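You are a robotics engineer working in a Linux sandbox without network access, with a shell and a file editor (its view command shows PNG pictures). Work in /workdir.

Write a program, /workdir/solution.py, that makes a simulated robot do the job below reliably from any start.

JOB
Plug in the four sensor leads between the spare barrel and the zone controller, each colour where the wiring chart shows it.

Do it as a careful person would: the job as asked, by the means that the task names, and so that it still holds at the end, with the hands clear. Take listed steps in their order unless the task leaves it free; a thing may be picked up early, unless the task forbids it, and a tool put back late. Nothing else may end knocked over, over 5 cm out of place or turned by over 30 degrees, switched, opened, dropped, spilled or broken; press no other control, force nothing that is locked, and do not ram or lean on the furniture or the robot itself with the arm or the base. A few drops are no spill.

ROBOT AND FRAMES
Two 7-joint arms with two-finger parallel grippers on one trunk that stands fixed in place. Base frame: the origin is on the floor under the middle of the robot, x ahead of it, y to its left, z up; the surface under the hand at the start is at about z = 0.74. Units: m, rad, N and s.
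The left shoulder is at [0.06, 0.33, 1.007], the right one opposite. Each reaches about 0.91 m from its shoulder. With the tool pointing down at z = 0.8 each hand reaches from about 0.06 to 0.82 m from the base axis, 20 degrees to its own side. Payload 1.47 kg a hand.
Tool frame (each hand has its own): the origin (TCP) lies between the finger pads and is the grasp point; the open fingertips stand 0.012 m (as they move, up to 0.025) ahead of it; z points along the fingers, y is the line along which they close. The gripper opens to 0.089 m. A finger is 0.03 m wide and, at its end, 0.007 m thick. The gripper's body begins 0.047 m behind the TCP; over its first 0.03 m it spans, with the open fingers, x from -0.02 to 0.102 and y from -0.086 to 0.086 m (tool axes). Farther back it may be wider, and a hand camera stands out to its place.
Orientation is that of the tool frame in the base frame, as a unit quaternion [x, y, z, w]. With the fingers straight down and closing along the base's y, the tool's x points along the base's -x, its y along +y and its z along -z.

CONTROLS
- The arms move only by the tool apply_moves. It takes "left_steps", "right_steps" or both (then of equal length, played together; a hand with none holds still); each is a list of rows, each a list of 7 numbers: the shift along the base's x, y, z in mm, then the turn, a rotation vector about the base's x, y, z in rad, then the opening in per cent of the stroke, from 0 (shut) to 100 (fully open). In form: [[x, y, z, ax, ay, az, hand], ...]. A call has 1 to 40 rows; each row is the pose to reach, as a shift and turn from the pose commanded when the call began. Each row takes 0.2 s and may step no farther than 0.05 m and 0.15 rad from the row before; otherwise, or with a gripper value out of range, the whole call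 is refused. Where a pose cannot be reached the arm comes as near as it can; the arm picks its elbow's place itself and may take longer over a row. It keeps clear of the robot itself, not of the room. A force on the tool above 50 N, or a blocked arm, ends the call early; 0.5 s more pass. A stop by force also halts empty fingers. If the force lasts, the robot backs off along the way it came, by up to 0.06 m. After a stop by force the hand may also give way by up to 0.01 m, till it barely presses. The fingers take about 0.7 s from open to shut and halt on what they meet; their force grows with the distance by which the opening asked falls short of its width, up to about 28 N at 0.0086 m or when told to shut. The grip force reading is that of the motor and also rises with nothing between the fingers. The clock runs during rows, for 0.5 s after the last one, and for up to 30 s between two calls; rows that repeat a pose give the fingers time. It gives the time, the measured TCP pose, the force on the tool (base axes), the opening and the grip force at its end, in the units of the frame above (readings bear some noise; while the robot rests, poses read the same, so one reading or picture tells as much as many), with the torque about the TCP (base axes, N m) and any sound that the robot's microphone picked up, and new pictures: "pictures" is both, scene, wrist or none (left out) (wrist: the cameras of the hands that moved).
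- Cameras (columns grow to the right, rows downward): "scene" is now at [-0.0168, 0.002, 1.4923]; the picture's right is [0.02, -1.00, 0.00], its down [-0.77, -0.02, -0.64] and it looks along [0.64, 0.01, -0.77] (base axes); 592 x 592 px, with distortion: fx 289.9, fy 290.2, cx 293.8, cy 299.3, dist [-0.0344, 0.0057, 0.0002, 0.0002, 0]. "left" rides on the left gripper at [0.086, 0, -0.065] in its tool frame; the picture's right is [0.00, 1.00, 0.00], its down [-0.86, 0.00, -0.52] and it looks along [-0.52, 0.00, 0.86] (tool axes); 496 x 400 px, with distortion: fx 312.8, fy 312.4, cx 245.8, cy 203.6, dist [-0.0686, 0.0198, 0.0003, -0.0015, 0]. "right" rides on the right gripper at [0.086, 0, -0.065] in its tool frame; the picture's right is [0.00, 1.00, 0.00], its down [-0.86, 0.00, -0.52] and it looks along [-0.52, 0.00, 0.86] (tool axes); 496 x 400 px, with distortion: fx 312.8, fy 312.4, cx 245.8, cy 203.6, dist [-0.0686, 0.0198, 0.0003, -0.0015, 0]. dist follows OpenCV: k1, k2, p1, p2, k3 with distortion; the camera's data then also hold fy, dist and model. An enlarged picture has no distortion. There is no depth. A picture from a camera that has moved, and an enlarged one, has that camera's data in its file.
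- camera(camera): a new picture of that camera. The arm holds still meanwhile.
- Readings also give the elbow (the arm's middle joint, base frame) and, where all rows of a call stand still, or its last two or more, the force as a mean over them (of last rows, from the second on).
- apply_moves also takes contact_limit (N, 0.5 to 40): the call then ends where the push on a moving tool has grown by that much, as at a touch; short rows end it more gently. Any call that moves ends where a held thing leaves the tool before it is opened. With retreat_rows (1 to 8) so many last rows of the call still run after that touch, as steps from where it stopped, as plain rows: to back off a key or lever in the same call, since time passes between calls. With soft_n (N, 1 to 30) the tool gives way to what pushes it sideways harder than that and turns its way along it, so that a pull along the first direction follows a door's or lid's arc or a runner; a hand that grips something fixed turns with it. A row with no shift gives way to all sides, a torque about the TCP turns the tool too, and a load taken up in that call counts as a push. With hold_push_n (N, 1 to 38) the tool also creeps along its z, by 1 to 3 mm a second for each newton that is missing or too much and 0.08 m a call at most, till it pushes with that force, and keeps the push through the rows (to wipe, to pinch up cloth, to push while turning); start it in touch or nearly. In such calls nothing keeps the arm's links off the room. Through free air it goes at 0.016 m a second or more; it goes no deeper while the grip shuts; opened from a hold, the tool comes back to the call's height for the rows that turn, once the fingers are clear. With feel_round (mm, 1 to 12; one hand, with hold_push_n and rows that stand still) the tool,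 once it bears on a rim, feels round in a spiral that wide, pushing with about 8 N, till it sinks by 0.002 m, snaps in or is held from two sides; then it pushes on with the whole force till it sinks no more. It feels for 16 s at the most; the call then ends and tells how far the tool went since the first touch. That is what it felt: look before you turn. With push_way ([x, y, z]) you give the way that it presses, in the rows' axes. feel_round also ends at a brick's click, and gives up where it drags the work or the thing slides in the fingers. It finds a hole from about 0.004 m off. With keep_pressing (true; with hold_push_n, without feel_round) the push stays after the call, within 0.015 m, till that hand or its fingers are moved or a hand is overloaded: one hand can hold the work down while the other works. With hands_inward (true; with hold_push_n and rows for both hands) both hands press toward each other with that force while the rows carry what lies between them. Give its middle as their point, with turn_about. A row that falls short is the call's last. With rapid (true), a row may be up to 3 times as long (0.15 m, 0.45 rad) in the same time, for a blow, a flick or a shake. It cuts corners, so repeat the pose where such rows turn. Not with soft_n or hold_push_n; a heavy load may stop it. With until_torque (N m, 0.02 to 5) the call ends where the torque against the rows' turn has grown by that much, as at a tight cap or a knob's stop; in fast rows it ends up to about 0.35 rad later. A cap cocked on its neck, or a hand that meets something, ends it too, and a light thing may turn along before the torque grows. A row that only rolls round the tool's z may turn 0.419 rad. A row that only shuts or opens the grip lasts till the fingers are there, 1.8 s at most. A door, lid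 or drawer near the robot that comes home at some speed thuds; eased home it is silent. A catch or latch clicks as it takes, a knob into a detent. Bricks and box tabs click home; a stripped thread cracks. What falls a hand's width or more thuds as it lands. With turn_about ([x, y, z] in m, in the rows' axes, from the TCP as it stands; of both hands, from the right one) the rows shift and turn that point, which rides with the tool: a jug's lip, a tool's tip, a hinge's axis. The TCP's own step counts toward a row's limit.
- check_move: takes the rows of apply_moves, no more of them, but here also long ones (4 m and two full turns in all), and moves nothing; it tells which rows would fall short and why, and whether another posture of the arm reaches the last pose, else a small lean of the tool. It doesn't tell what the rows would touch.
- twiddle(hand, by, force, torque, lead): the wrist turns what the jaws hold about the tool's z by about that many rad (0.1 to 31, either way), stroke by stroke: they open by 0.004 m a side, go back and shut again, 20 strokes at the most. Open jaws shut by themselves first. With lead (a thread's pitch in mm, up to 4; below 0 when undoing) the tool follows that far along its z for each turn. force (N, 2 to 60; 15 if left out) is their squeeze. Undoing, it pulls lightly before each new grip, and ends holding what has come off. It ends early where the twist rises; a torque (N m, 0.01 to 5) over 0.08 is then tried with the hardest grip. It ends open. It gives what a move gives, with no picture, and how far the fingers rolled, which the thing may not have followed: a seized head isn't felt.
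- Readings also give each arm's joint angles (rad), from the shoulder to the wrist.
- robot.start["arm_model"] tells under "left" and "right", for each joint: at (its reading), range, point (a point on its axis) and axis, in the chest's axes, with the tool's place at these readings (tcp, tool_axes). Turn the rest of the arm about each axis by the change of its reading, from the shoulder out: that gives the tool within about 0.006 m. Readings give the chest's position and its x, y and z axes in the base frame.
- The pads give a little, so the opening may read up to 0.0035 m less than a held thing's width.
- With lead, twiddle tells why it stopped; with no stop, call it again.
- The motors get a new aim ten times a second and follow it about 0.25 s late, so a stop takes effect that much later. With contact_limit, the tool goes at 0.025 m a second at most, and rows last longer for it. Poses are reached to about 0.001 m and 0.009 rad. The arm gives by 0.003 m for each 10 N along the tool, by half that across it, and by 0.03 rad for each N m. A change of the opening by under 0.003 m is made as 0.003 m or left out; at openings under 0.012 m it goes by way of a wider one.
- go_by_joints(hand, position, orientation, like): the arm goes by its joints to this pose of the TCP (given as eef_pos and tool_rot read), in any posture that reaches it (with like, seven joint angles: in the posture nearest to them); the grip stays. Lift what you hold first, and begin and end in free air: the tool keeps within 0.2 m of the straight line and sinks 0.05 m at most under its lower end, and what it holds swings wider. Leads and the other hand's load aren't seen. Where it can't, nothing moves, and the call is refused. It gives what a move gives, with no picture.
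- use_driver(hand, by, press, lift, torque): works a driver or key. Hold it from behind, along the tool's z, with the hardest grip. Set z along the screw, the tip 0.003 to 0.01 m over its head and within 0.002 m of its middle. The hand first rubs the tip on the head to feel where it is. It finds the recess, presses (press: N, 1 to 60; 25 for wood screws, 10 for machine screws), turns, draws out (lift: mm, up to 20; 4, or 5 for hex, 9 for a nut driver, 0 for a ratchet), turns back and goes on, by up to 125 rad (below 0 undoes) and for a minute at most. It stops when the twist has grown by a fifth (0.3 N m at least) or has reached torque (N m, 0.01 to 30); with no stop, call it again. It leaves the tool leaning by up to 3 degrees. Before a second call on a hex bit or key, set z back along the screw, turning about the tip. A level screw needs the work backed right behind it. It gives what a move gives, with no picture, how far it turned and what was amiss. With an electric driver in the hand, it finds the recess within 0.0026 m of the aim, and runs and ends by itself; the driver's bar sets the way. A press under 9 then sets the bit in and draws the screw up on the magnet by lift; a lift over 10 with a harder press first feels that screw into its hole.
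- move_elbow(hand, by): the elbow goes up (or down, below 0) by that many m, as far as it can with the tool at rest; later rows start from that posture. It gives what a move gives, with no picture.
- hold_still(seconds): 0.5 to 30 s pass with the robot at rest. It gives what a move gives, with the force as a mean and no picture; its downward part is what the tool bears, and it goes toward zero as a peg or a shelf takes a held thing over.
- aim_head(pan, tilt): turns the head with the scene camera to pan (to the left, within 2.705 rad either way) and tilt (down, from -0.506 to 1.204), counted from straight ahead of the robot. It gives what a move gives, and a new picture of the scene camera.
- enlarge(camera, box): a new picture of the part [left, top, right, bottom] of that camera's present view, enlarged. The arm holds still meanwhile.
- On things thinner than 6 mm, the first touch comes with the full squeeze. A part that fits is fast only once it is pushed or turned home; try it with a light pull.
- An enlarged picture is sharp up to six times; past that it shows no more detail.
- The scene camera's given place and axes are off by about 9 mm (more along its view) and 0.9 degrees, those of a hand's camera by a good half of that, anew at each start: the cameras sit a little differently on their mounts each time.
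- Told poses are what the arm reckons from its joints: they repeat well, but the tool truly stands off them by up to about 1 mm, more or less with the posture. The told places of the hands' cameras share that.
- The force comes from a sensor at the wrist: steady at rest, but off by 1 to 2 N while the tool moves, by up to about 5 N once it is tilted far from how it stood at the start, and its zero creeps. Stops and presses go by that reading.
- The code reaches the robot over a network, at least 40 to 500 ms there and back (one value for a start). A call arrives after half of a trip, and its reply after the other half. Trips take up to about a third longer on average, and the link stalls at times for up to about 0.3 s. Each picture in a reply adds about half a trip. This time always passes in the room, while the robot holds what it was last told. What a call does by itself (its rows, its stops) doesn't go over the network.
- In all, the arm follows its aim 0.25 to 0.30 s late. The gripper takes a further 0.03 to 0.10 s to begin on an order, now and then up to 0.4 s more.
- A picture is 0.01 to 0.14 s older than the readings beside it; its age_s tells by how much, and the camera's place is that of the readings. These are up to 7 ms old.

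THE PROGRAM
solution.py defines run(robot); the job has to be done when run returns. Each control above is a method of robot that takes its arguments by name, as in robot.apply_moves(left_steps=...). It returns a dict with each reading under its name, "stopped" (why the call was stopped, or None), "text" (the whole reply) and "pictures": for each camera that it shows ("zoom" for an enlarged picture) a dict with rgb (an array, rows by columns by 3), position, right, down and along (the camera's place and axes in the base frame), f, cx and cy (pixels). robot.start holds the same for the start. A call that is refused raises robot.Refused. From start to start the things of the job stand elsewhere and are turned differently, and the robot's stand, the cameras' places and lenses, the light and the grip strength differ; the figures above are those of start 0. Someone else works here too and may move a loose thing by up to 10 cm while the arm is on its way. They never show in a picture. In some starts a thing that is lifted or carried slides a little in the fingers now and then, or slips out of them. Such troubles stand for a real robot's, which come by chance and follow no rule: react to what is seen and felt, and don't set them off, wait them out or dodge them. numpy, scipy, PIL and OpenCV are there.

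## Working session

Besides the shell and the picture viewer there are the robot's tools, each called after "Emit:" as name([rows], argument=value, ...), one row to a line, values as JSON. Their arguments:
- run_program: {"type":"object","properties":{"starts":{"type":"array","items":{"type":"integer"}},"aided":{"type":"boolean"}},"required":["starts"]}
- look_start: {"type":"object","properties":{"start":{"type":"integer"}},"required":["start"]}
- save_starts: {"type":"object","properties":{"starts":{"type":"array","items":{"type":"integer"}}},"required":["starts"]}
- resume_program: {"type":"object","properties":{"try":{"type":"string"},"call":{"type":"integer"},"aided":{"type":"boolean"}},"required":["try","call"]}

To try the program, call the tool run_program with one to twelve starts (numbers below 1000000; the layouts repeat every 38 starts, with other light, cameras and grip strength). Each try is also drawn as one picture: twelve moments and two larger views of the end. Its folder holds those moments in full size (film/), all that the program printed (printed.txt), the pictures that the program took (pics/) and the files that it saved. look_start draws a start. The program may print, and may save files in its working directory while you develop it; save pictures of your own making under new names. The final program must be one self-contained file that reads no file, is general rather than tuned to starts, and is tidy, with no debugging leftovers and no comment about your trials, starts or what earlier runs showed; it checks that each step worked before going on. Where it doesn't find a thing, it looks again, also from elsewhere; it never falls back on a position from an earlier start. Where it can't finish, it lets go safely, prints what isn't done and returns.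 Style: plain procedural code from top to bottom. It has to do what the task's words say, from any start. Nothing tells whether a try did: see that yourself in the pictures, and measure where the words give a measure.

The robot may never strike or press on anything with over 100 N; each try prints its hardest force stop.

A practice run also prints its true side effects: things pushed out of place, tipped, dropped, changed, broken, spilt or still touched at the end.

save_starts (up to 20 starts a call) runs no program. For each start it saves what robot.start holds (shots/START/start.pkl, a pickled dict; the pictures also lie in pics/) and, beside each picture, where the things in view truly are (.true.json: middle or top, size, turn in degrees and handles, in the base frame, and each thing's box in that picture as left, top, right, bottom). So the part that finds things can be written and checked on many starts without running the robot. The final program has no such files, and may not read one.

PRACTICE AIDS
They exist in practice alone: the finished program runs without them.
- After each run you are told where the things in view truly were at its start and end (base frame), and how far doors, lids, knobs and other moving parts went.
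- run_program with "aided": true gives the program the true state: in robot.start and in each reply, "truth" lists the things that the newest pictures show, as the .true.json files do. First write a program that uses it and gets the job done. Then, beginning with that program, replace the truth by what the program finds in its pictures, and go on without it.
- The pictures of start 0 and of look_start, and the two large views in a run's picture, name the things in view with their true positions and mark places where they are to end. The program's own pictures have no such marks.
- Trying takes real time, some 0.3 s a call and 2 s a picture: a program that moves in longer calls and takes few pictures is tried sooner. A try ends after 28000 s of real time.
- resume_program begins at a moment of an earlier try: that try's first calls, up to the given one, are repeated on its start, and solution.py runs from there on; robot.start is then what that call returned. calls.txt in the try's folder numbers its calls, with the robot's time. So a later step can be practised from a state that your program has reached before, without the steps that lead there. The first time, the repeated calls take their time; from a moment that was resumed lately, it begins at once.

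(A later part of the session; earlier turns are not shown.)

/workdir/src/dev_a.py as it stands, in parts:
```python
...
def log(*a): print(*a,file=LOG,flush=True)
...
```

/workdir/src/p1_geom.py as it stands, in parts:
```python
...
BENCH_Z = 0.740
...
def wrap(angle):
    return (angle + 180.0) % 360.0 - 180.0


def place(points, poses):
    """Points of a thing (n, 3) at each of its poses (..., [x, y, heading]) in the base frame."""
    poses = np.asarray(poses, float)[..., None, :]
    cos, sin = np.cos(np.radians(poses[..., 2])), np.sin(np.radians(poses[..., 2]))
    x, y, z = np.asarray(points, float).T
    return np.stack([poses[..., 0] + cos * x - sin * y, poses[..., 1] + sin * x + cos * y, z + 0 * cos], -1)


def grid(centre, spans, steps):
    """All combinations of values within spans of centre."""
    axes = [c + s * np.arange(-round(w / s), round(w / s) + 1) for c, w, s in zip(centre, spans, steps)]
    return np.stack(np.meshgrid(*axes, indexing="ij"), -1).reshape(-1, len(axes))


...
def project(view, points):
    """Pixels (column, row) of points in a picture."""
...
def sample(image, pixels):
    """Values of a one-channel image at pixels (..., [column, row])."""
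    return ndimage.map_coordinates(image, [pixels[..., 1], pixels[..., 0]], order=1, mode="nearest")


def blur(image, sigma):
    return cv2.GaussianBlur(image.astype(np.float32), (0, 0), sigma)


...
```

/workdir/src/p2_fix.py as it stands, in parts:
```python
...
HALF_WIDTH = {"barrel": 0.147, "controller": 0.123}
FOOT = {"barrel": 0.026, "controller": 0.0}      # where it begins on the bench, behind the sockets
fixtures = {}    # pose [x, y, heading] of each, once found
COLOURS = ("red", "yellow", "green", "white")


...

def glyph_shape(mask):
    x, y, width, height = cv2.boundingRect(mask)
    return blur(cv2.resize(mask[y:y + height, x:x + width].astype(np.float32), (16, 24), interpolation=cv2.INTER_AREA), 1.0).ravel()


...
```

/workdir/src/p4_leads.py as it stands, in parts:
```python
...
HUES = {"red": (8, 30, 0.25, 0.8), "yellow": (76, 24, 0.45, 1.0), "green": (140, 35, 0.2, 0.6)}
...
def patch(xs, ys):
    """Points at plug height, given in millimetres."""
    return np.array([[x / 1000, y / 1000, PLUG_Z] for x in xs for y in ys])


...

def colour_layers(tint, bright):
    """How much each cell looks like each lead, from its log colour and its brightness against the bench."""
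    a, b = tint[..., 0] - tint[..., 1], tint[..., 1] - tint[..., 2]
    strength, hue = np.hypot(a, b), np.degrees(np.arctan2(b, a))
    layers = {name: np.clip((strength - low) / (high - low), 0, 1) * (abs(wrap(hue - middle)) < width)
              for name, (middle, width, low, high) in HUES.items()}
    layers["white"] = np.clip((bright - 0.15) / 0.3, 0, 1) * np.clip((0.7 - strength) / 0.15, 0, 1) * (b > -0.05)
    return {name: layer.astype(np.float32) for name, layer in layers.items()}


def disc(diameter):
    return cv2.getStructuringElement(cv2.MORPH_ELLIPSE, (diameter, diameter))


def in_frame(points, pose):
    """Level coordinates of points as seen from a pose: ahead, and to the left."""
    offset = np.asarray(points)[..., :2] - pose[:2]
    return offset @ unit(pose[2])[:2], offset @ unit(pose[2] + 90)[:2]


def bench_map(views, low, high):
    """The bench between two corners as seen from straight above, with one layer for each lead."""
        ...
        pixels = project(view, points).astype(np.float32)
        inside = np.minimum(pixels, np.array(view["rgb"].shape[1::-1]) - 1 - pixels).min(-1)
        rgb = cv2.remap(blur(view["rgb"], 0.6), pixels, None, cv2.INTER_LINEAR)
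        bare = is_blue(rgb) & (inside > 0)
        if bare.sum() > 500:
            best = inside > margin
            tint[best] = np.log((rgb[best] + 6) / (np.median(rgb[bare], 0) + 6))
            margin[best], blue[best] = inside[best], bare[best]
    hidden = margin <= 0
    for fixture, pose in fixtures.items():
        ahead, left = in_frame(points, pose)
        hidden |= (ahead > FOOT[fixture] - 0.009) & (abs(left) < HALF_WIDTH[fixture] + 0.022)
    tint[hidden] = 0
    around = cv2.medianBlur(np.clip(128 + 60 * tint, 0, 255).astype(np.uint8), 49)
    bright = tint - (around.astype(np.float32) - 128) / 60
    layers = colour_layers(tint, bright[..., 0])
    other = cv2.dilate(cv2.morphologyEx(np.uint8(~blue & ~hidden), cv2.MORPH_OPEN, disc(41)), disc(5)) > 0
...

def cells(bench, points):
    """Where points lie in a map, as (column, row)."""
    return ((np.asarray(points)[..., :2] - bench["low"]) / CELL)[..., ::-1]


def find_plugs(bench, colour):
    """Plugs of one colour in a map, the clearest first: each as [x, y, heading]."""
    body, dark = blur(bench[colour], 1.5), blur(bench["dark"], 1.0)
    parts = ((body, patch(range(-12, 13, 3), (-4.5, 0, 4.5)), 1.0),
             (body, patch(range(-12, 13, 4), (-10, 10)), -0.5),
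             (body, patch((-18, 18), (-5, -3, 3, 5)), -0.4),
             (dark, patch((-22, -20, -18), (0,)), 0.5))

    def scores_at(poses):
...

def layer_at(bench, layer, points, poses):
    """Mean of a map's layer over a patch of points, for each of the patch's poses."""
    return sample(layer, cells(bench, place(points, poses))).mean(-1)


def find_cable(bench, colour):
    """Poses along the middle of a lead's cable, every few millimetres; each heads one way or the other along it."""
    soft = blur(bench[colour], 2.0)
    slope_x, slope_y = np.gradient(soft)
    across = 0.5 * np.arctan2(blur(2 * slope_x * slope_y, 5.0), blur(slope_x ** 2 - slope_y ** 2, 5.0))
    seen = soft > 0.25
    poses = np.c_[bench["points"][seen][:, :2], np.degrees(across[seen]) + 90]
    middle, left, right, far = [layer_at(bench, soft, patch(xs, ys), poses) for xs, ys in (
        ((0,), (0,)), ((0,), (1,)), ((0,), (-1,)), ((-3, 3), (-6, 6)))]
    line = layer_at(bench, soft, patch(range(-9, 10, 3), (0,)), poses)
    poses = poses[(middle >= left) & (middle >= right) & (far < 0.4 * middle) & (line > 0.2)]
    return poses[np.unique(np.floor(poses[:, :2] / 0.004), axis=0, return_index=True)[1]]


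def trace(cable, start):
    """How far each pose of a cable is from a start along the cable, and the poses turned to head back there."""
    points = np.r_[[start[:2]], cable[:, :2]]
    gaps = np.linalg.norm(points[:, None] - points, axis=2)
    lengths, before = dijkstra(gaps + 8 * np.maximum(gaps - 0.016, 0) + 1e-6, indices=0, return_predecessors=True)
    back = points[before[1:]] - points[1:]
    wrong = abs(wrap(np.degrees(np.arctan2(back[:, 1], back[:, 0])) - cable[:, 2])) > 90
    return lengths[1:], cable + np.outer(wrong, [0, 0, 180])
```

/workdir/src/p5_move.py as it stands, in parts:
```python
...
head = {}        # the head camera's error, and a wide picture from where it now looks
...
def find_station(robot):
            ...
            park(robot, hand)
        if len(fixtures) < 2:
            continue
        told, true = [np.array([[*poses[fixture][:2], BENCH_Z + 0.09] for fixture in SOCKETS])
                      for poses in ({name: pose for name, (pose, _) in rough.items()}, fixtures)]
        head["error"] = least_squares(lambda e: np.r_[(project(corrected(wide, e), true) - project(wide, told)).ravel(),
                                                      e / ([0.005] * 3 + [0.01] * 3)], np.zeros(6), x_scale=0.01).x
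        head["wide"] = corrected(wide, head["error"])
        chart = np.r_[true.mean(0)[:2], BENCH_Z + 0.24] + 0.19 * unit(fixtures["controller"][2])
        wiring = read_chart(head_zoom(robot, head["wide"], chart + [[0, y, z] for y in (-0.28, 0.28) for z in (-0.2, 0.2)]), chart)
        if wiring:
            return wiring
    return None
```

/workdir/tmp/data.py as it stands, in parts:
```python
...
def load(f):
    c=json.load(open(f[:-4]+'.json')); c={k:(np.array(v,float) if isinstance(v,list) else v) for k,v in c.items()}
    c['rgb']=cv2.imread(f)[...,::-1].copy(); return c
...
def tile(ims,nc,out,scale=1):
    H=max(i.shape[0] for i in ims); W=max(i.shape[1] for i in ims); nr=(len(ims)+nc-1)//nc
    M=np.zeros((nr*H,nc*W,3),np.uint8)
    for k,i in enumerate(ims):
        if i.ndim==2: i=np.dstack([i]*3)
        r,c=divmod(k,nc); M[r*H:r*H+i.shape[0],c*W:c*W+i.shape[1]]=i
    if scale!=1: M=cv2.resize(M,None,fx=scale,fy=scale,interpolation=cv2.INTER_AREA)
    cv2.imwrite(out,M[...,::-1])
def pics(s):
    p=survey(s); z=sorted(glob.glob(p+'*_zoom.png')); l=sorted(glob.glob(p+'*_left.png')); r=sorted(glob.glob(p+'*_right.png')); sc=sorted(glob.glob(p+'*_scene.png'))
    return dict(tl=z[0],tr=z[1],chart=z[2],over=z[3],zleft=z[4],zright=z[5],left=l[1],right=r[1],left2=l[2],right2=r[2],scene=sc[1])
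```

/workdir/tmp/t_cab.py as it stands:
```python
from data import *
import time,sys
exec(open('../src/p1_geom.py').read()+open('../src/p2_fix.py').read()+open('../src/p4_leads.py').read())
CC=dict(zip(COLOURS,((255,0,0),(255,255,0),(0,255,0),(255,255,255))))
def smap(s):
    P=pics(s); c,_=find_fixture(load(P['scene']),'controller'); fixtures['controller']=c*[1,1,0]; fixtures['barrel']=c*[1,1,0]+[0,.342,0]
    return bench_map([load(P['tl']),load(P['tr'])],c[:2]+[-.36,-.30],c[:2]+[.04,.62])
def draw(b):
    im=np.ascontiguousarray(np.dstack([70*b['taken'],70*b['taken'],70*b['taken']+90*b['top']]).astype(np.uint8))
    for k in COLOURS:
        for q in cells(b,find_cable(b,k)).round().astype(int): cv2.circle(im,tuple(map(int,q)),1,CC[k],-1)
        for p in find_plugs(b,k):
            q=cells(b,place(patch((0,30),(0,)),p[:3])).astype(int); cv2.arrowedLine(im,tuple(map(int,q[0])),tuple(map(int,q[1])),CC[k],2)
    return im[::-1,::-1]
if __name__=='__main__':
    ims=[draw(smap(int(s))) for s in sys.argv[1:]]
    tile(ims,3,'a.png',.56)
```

```bash
cd /workdir; python - <<'E'
s=open('src/p4_leads.py').read()
a=s.index('def colour_layers'); b=s.index('def disc')
s=s[:a]+'''def colour_layers(tint, contrast):
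    """How much each cell looks like each lead, from its log colour against the whole bench and against the bench around it."""
    a, b = tint[..., 0] - tint[..., 1], tint[..., 1] - tint[..., 2]
    strength, hue = np.hypot(a, b), np.degrees(np.arctan2(b, a))
    layers = {name: np.clip((strength - low) / (high - low), 0, 1) * (abs(wrap(hue - middle)) < width)
              for name, (middle, width, low, high) in HUES.items()}
    pale = np.minimum((contrast[..., 0] - 0.15) / 0.3, (contrast[..., 0] - contrast[..., 2] - 0.08) / 0.12)
    layers["white"] = np.clip(pale, 0, 1) * np.clip((0.7 - strength) / 0.15, 0, 1) * (b > -0.05)
    return {name: layer.astype(np.float32) for name, layer in layers.items()}


'''+s[b:]
a=s.index('    hidden = margin <= 0'); b=s.index('def cells')
s=s[:a]+'''    hidden = (margin <= 0) | (x < station["edge"] - 0.008)
    for fixture, pose in fixtures.items():
        ahead, left = in_frame(points, pose)
        hidden |= (ahead > FOOT[fixture] - 0.006) & (abs(left) < HALF_WIDTH[fixture] + 0.018)
    tint[hidden] = 0
    around = cv2.medianBlur(np.clip(128 + 60 * tint, 0, 255).astype(np.uint8), 49)
    contrast = np.where(hidden[..., None], 0, tint - (around.astype(np.float32) - 128) / 60)
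    layers = colour_layers(tint, contrast)
    foreign = ~blue & ~hidden & (x > station["edge"] + 0.006)
    other = cv2.dilate(cv2.morphologyEx(np.uint8(foreign), cv2.MORPH_OPEN, disc(41)), disc(5)) > 0
    for colour, layer in layers.items():
        bulky = cv2.dilate(cv2.morphologyEx(np.uint8(layer > 0.3), cv2.MORPH_OPEN, disc(37)), disc(15)) > 0
        layer[bulky | (other & (colour == "white"))] = 0
    taken = (np.max(list(layers.values()), 0) > 0.4) | other | (foreign & (abs(contrast).max(-1) > 0.35))
    return {"low": np.array(low[:2]), "points": points, "taken": np.float32(taken), "tint": tint,
            "dark": np.clip((-contrast.max(-1) - 0.2) / 0.5, 0, 1), **layers}


'''+s[b:]
open('src/p4_leads.py','w').write(s)
s=open('src/p2_fix.py').read()
s=s.replace('''fixtures = {}    # pose [x, y, heading] of each, once found
''','''fixtures = {}    # pose [x, y, heading] of each, once found
station = {}     # x of the bench's front edge, and the wiring that the chart shows
''')
s=s.replace('''def glyph_shape''','''def find_edge(view, pose):
    """Where the bench's top ends in front of a fixture."""
    x, y = np.meshgrid(np.arange(pose[0] - 0.42, pose[0] - 0.2, 0.002), np.linspace(-0.15, 0.15, 41), indexing="ij")
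    light = np.log(sample(blur(view["rgb"][..., 2], 0.7), project(view, np.stack([x, y, BENCH_Z + 0 * x], -1))) + 20)
    shade = np.median(light, 1)
    like_top = shade > np.median(shade[-30:]) - 0.25
    return x[np.flatnonzero(np.r_[True, ~like_top[1:-30]]).max(), 0]


def glyph_shape''')
open('src/p2_fix.py','w').write(s)
E
cd tmp; python - <<'E'
s=open('t_cab.py').read()
s=s.replace("    return bench_map(","    station['edge']=find_edge(load(P['scene']),c); print(s,round(c[0]-station['edge'],3),end=' | ')\n    return bench_map(").replace("+90*b['top']","+40")
open('t_cab.py','w').write(s)
E
python t_cab.py 0 1 2 3 4 6 7 9 10 11 12 15 17 18 22
```

```text
0 0.332 | 1 0.332 | 2 0.324 | 3 0.32 | 4 0.332 | 6 0.328 | 7 0.326 | 9 0.324 | 10 0.326 | 11 0.312 | 12 0.338 | 15 0.324 | 17 0.338 | 18 0.342 | 22 0.336 | 
```

View /workdir/tmp/a.png

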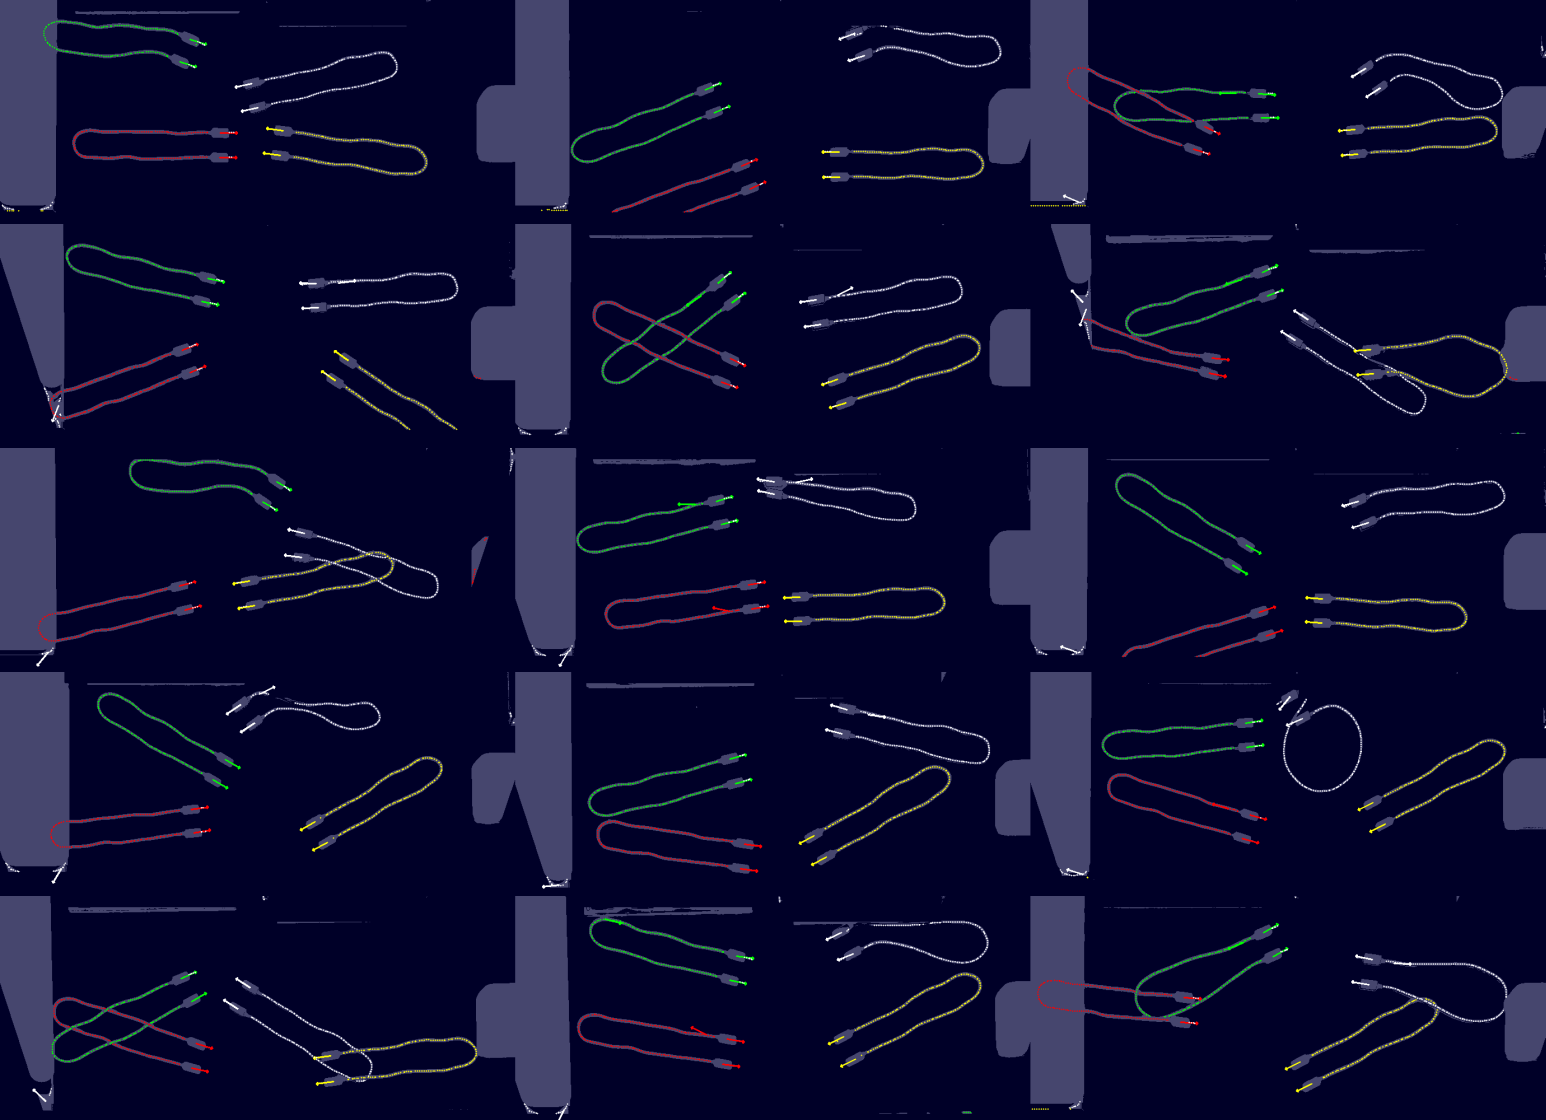

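```bash
cd /workdir; python - <<'E'
s=open('src/p4_leads.py').read()
s=s.replace('''    for colour, layer in layers.items():
        bulky''','''    layers["white"][cv2.dilate(np.uint8(other), disc(31)) > 0] = 0
    for layer in layers.values():
        bulky''').replace('''        layer[bulky | (other & (colour == "white"))] = 0''','''        layer[bulky] = 0''')
a=s.index('def find_plugs'); b=s.index('def layer_at'); c=s.index('def find_cable')
s=s[:a]+'''def layer_at(bench, layer, points, poses):
    """Mean of a map's layer over a patch of points, for each of the patch's poses."""
    return sample(layer, cells(bench, place(points, poses))).mean(-1)


def find_plugs(bench, colour):
    """Plugs of one colour in a map, the clearest first: each as [x, y, heading]."""
    body, dark, thick = blur(bench[colour], 1.5), blur(bench["dark"], 1.0), blur(bench[colour], 3.5)
    parts = ((body, patch(range(-12, 13, 3), (-4.5, 0, 4.5)), 1.0),
             (body, patch(range(-12, 13, 4), (-10, 10)), -0.5),
             (body, patch((-18, 18), (-5, -3, 3, 5)), -0.4),
             (dark, patch((-22, -20, -18), (0,)), 0.5))
    found = []
    while thick.max() > 0.72 and len(found) < 12:
        row, column = np.unravel_index(thick.argmax(), thick.shape)
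        cv2.circle(thick, (int(column), int(row)), 9, 0, -1)
        pose = [*bench["points"][row, column, :2], 0.0]
        for spans, steps in (((0.009, 0.009, 180), (0.003, 0.003, 12)), ((0.003, 0.003, 12), (0.001, 0.001, 3)),
                             ((0.001, 0.001, 3), (0.0005, 0.0005, 1))):
            poses = grid(pose, spans, steps)
            scores = sum(weight * layer_at(bench, layer, points, poses) for layer, points, weight in parts)
            pose = poses[scores.argmax()]
        found.append((scores.max(), pose))
    plugs = []
    for score, pose in sorted(found, key=lambda item: -item[0]):
        if score > 0.8 and all(np.linalg.norm(pose[:2] - other[:2]) > 0.012 for other in plugs):
            plugs.append(np.array([pose[0], pose[1], wrap(pose[2])]))
    return plugs


'''+s[c:]
open('src/p4_leads.py','w').write(s)
E
cd tmp; cat > t_pl2.py <<'E'
from t_cab import *
for s in range(24):
    b=smap(s); t=''
    for k in COLOURS:
        th=blur(b[k],3.5); t+=' '+k[0]+' '+' '.join('%.2f'%layer_at(b,th,patch((0,),(0,)),p) for p in find_plugs(b,k))
    print(t)
E
python t_pl2.py
```

```text
0 0.332 |  r 0.98 0.98 y 0.97 0.97 g 0.99 0.98 w 0.96 0.96
1 0.332 |  r 0.97 0.97 y 0.95 0.95 g 0.98 0.98 w 0.97 0.76
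2 0.324 |  r 0.97 0.97 y 0.95 0.95 g 0.97 0.97 w 0.94 0.95
3 0.32 |  r 0.98 0.98 y 0.96 0.96 g 0.97 0.98 w 0.97 0.98 0.88
4 0.332 |  r 0.97 0.97 y 0.96 0.95 g 0.98 0.99 w 0.96 0.91
5 0.338 |  r 0.98 0.98 y 0.95 0.95 g 0.98 0.98 w 0.98 0.70
6 0.328 |  r 0.97 0.97 y 0.95 0.95 g 0.98 0.99 w 0.93 0.94 0.92 1.00
7 0.326 |  r 0.97 0.97 y 0.94 0.93 g 0.98 0.99 w 0.96 0.96
8 0.328 |  r 0.97 0.98 y 0.94 0.94 g 0.98 0.98 w 0.95 0.97 0.98 0.92
9 0.324 |  r 0.97 0.98 y 0.92 0.92 g 0.98 0.98 w 0.97 0.98
10 0.326 |  r 0.97 0.98 y 0.91 0.91 g 0.97 0.97 w 0.95 0.97
11 0.312 |  r 0.96 0.97 y 0.93 0.93 g 0.96 0.96 w 0.97 0.96
12 0.338 |  r 0.96 0.97 y 0.95 0.94 g 0.97 0.98 w 0.98 0.98
13 0.32 |  r 0.96 0.97 y 0.96 0.95 g 0.97 0.97 w 0.96 0.97
14 0.326 |  r 0.96 0.96 y 0.95 0.95 g 0.97 0.97 w 0.96 0.97 1.00 0.93
15 0.324 |  r 0.96 0.96 y 0.94 0.94 g 0.98 0.98 w 0.97 0.98
16 0.334 |  r 0.96 0.97 y 0.95 0.94 g 0.97 0.98 w 0.96 0.99
17 0.338 |  r 0.96 0.97 y 0.95 0.95 g 0.98 0.98 w 0.96 0.95 0.99
18 0.342 |  r 0.97 0.98 y 0.90 0.90 g 0.97 0.98 w 0.97 0.96
19 0.328 |  r 0.97 0.97 y 0.95 0.90 g 0.97 0.97 w 0.95 0.95
20 0.332 |  r 0.97 0.98 0.98 y 0.96 0.95 g 0.97 0.98 w 0.95 0.97
21 0.286 |  r 0.98 0.98 y 0.96 0.91 g 0.98 0.99 w 0.94 0.93 0.99 0.91
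22 0.336 |  r 0.99 0.98 y 0.95 0.95 g 0.99 0.99 w 0.97 0.99
23 0.322 |  r 0.96 0.96 y 0.94 0.95 g 0.96 0.96 w 0.97 0.94
```

```bash
cd /workdir/tmp; cat > t_pl3.py <<'E'
from t_cab import *
ims=[]
for s in (8,14,20,21):
    b=smap(s); ims+=[np.clip(np.exp(b['tint'])*[90,125,160],0,255).astype(np.uint8)[::-1,::-1],draw(b)]
P=pics(21); ims.append(load(P['scene'])['rgb'][200:592])
tile(ims,3,'a.png',.5)
E
python t_pl3.py
```

```text
8 0.328 | 14 0.326 | 20 0.332 | 21 0.286 | 
```

View /workdir/tmp/a.png

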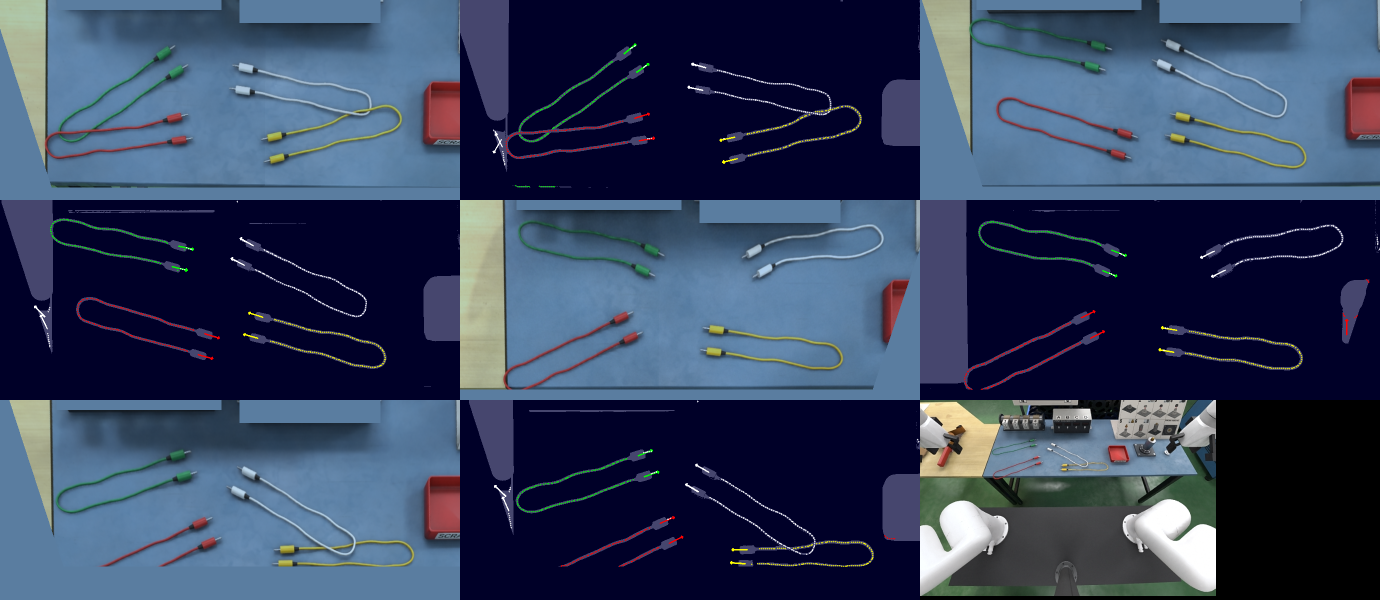

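```bash
cd /workdir; python - <<'E'
s=open('src/p4_leads.py').read()
s=s.replace('''cv2.morphologyEx(np.uint8(foreign), cv2.MORPH_OPEN, disc(41)), disc(5)) > 0''','''cv2.morphologyEx(np.uint8(foreign | unseen), cv2.MORPH_OPEN, disc(41)) & foreign, disc(5)) > 0''')
s=s.replace('''cv2.morphologyEx(np.uint8(layer > 0.3), cv2.MORPH_OPEN, disc(37)), disc(15)) > 0''','''cv2.morphologyEx(np.uint8((layer > 0.3) | unseen), cv2.MORPH_OPEN, disc(37)), disc(15)) > 0''')
s=s.replace('''    hidden = (margin <= 0) | (x''','''    unseen = margin <= 0
    hidden = unseen | (x''')
open('src/p4_leads.py','w').write(s)
s=open('src/p2_fix.py').read()
s=s.replace('np.linspace(-0.15, 0.15, 41)','pose[1] + np.linspace(-0.15, 0.4, 56)').replace('shade = np.median(light, 1)','shade = np.percentile(light, 70, axis=1)').replace('in front of a fixture','in front of the controller')
open('src/p2_fix.py','w').write(s)
s=open('src/p5_move.py').read()
s=s.replace('''        chart = np.r_''','''        station["edge"] = find_edge(head["wide"], fixtures["controller"])
        chart = np.r_''')
open('src/p5_move.py','w').write(s)
E
cd tmp; python t_pl2.py | awk 'NF!=15 || $2<0.31'; cat kin.py | head -60; grep -h "joints allow" ../runs/01[0-2]*/printed.txt | head -5
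```

```text
import pickle, numpy as np
from scipy.spatial.transform import Rotation as Rot
from scipy.optimize import least_squares
S=pickle.load(open('/workdir/shots/0/start.pkl','rb'))
AM=S['arm_model']; CH=np.array(S['chest position'])
def fk(h,q):
    m=AM[h]; R=np.eye(3); t=np.zeros(3); pts=[]
    for i in range(7):
        a=np.array(m['axis'][i]); a=a/np.linalg.norm(a); p=np.array(m['point'][i])
        pts.append(R@p+t+CH)
        Ri=Rot.from_rotvec(a*(q[i]-m['at'][i])).as_matrix()
        t=t+R@(p-Ri@p); R=R@Ri
    return R@np.array(m['tcp'])+t+CH, R@np.array(m['tool_axes']).T, pts
def Rt(yaw): return (Rot.from_euler('z',yaw)*Rot.from_quat([0,1,0,0])).as_matrix()
def ik(h,p,R,q0):
    rg=np.array(AM[h]['range'])
    def f(q):
        P,RR,_=fk(h,q); return np.r_[P-p,0.2*Rot.from_matrix(RR@R.T).as_rotvec(),0.0005*(q-q0)]
    r=least_squares(f,np.clip(q0,rg[:,0]+.02,rg[:,1]-.02),bounds=(rg[:,0]+.01,rg[:,1]-.01))
    return r.x,np.linalg.norm(r.fun[:6])
if __name__=='__main__':
    for h in ('left','right'):
        q=np.array(AM[h]['at']); P,R,pts=fk(h,q); print(h,P,np.round(pts,3))
        print([round(np.linalg.norm(np.array(pts[i+1])-pts[i]),4) for i in range(6)])
        sy=0.33 if h=='left' else -0.33
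        for r in np.arange(0.66,0.76,0.01):
            print(round(r,2),[round(ik(h,np.array([0.06+r*np.cos(.5),sy-np.sign(sy)*r*np.sin(.5),z]),Rt(np.sign(sy)*0.5),q)[1],4) for z in (0.765,0.8,0.86,0.92)])
    print(fk('left',[2.485,-0.798,-2.101,1.751,-0.782,1.068,-2.48])[0],fk('right',[1.201,0.445,-0.593,2.068,0.368,0.731,-2.768])[0])
right joints allow a turn about the tool's z of: [6.283, -0.698]
True [0.5895, 0.1728, 0.8858] [0.002, 0.999, -0.002, 0.051] ['right hand out of reach, approached as far as the arm can: row 6 (row 6: the arm is stretched; short by 0.015 m and 0.0 rad)', "right joints allow a turn about the tool's z of: [5.585, -0.524]"]
True [0.5394, -0.0454, 0.8663] ["right joints allow a turn about the tool's z of: [6.283, -0.349]"]
True [0.5383, -0.0452, 0.8649] [-0.56, 0.827, 0.028, 0.043] [0.337, -0.4379, 1.0221] ['right hand out of reach, approached as far as the arm can: row 11 (row 11: joint 7 at its end (1 is at the shoulder); short by 0.0 m and 0.087 rad)', "right joints allow a turn about the tool's z of: [6.109, 0.0]"]
True [0.5394, -0.0455, 0.8661] [-0.158, 0.986, 0.007, 0.051] [0.142, -0.18, 1.25] ["right joints allow a turn about the tool's z of: [0.349, -6.283]"]
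```

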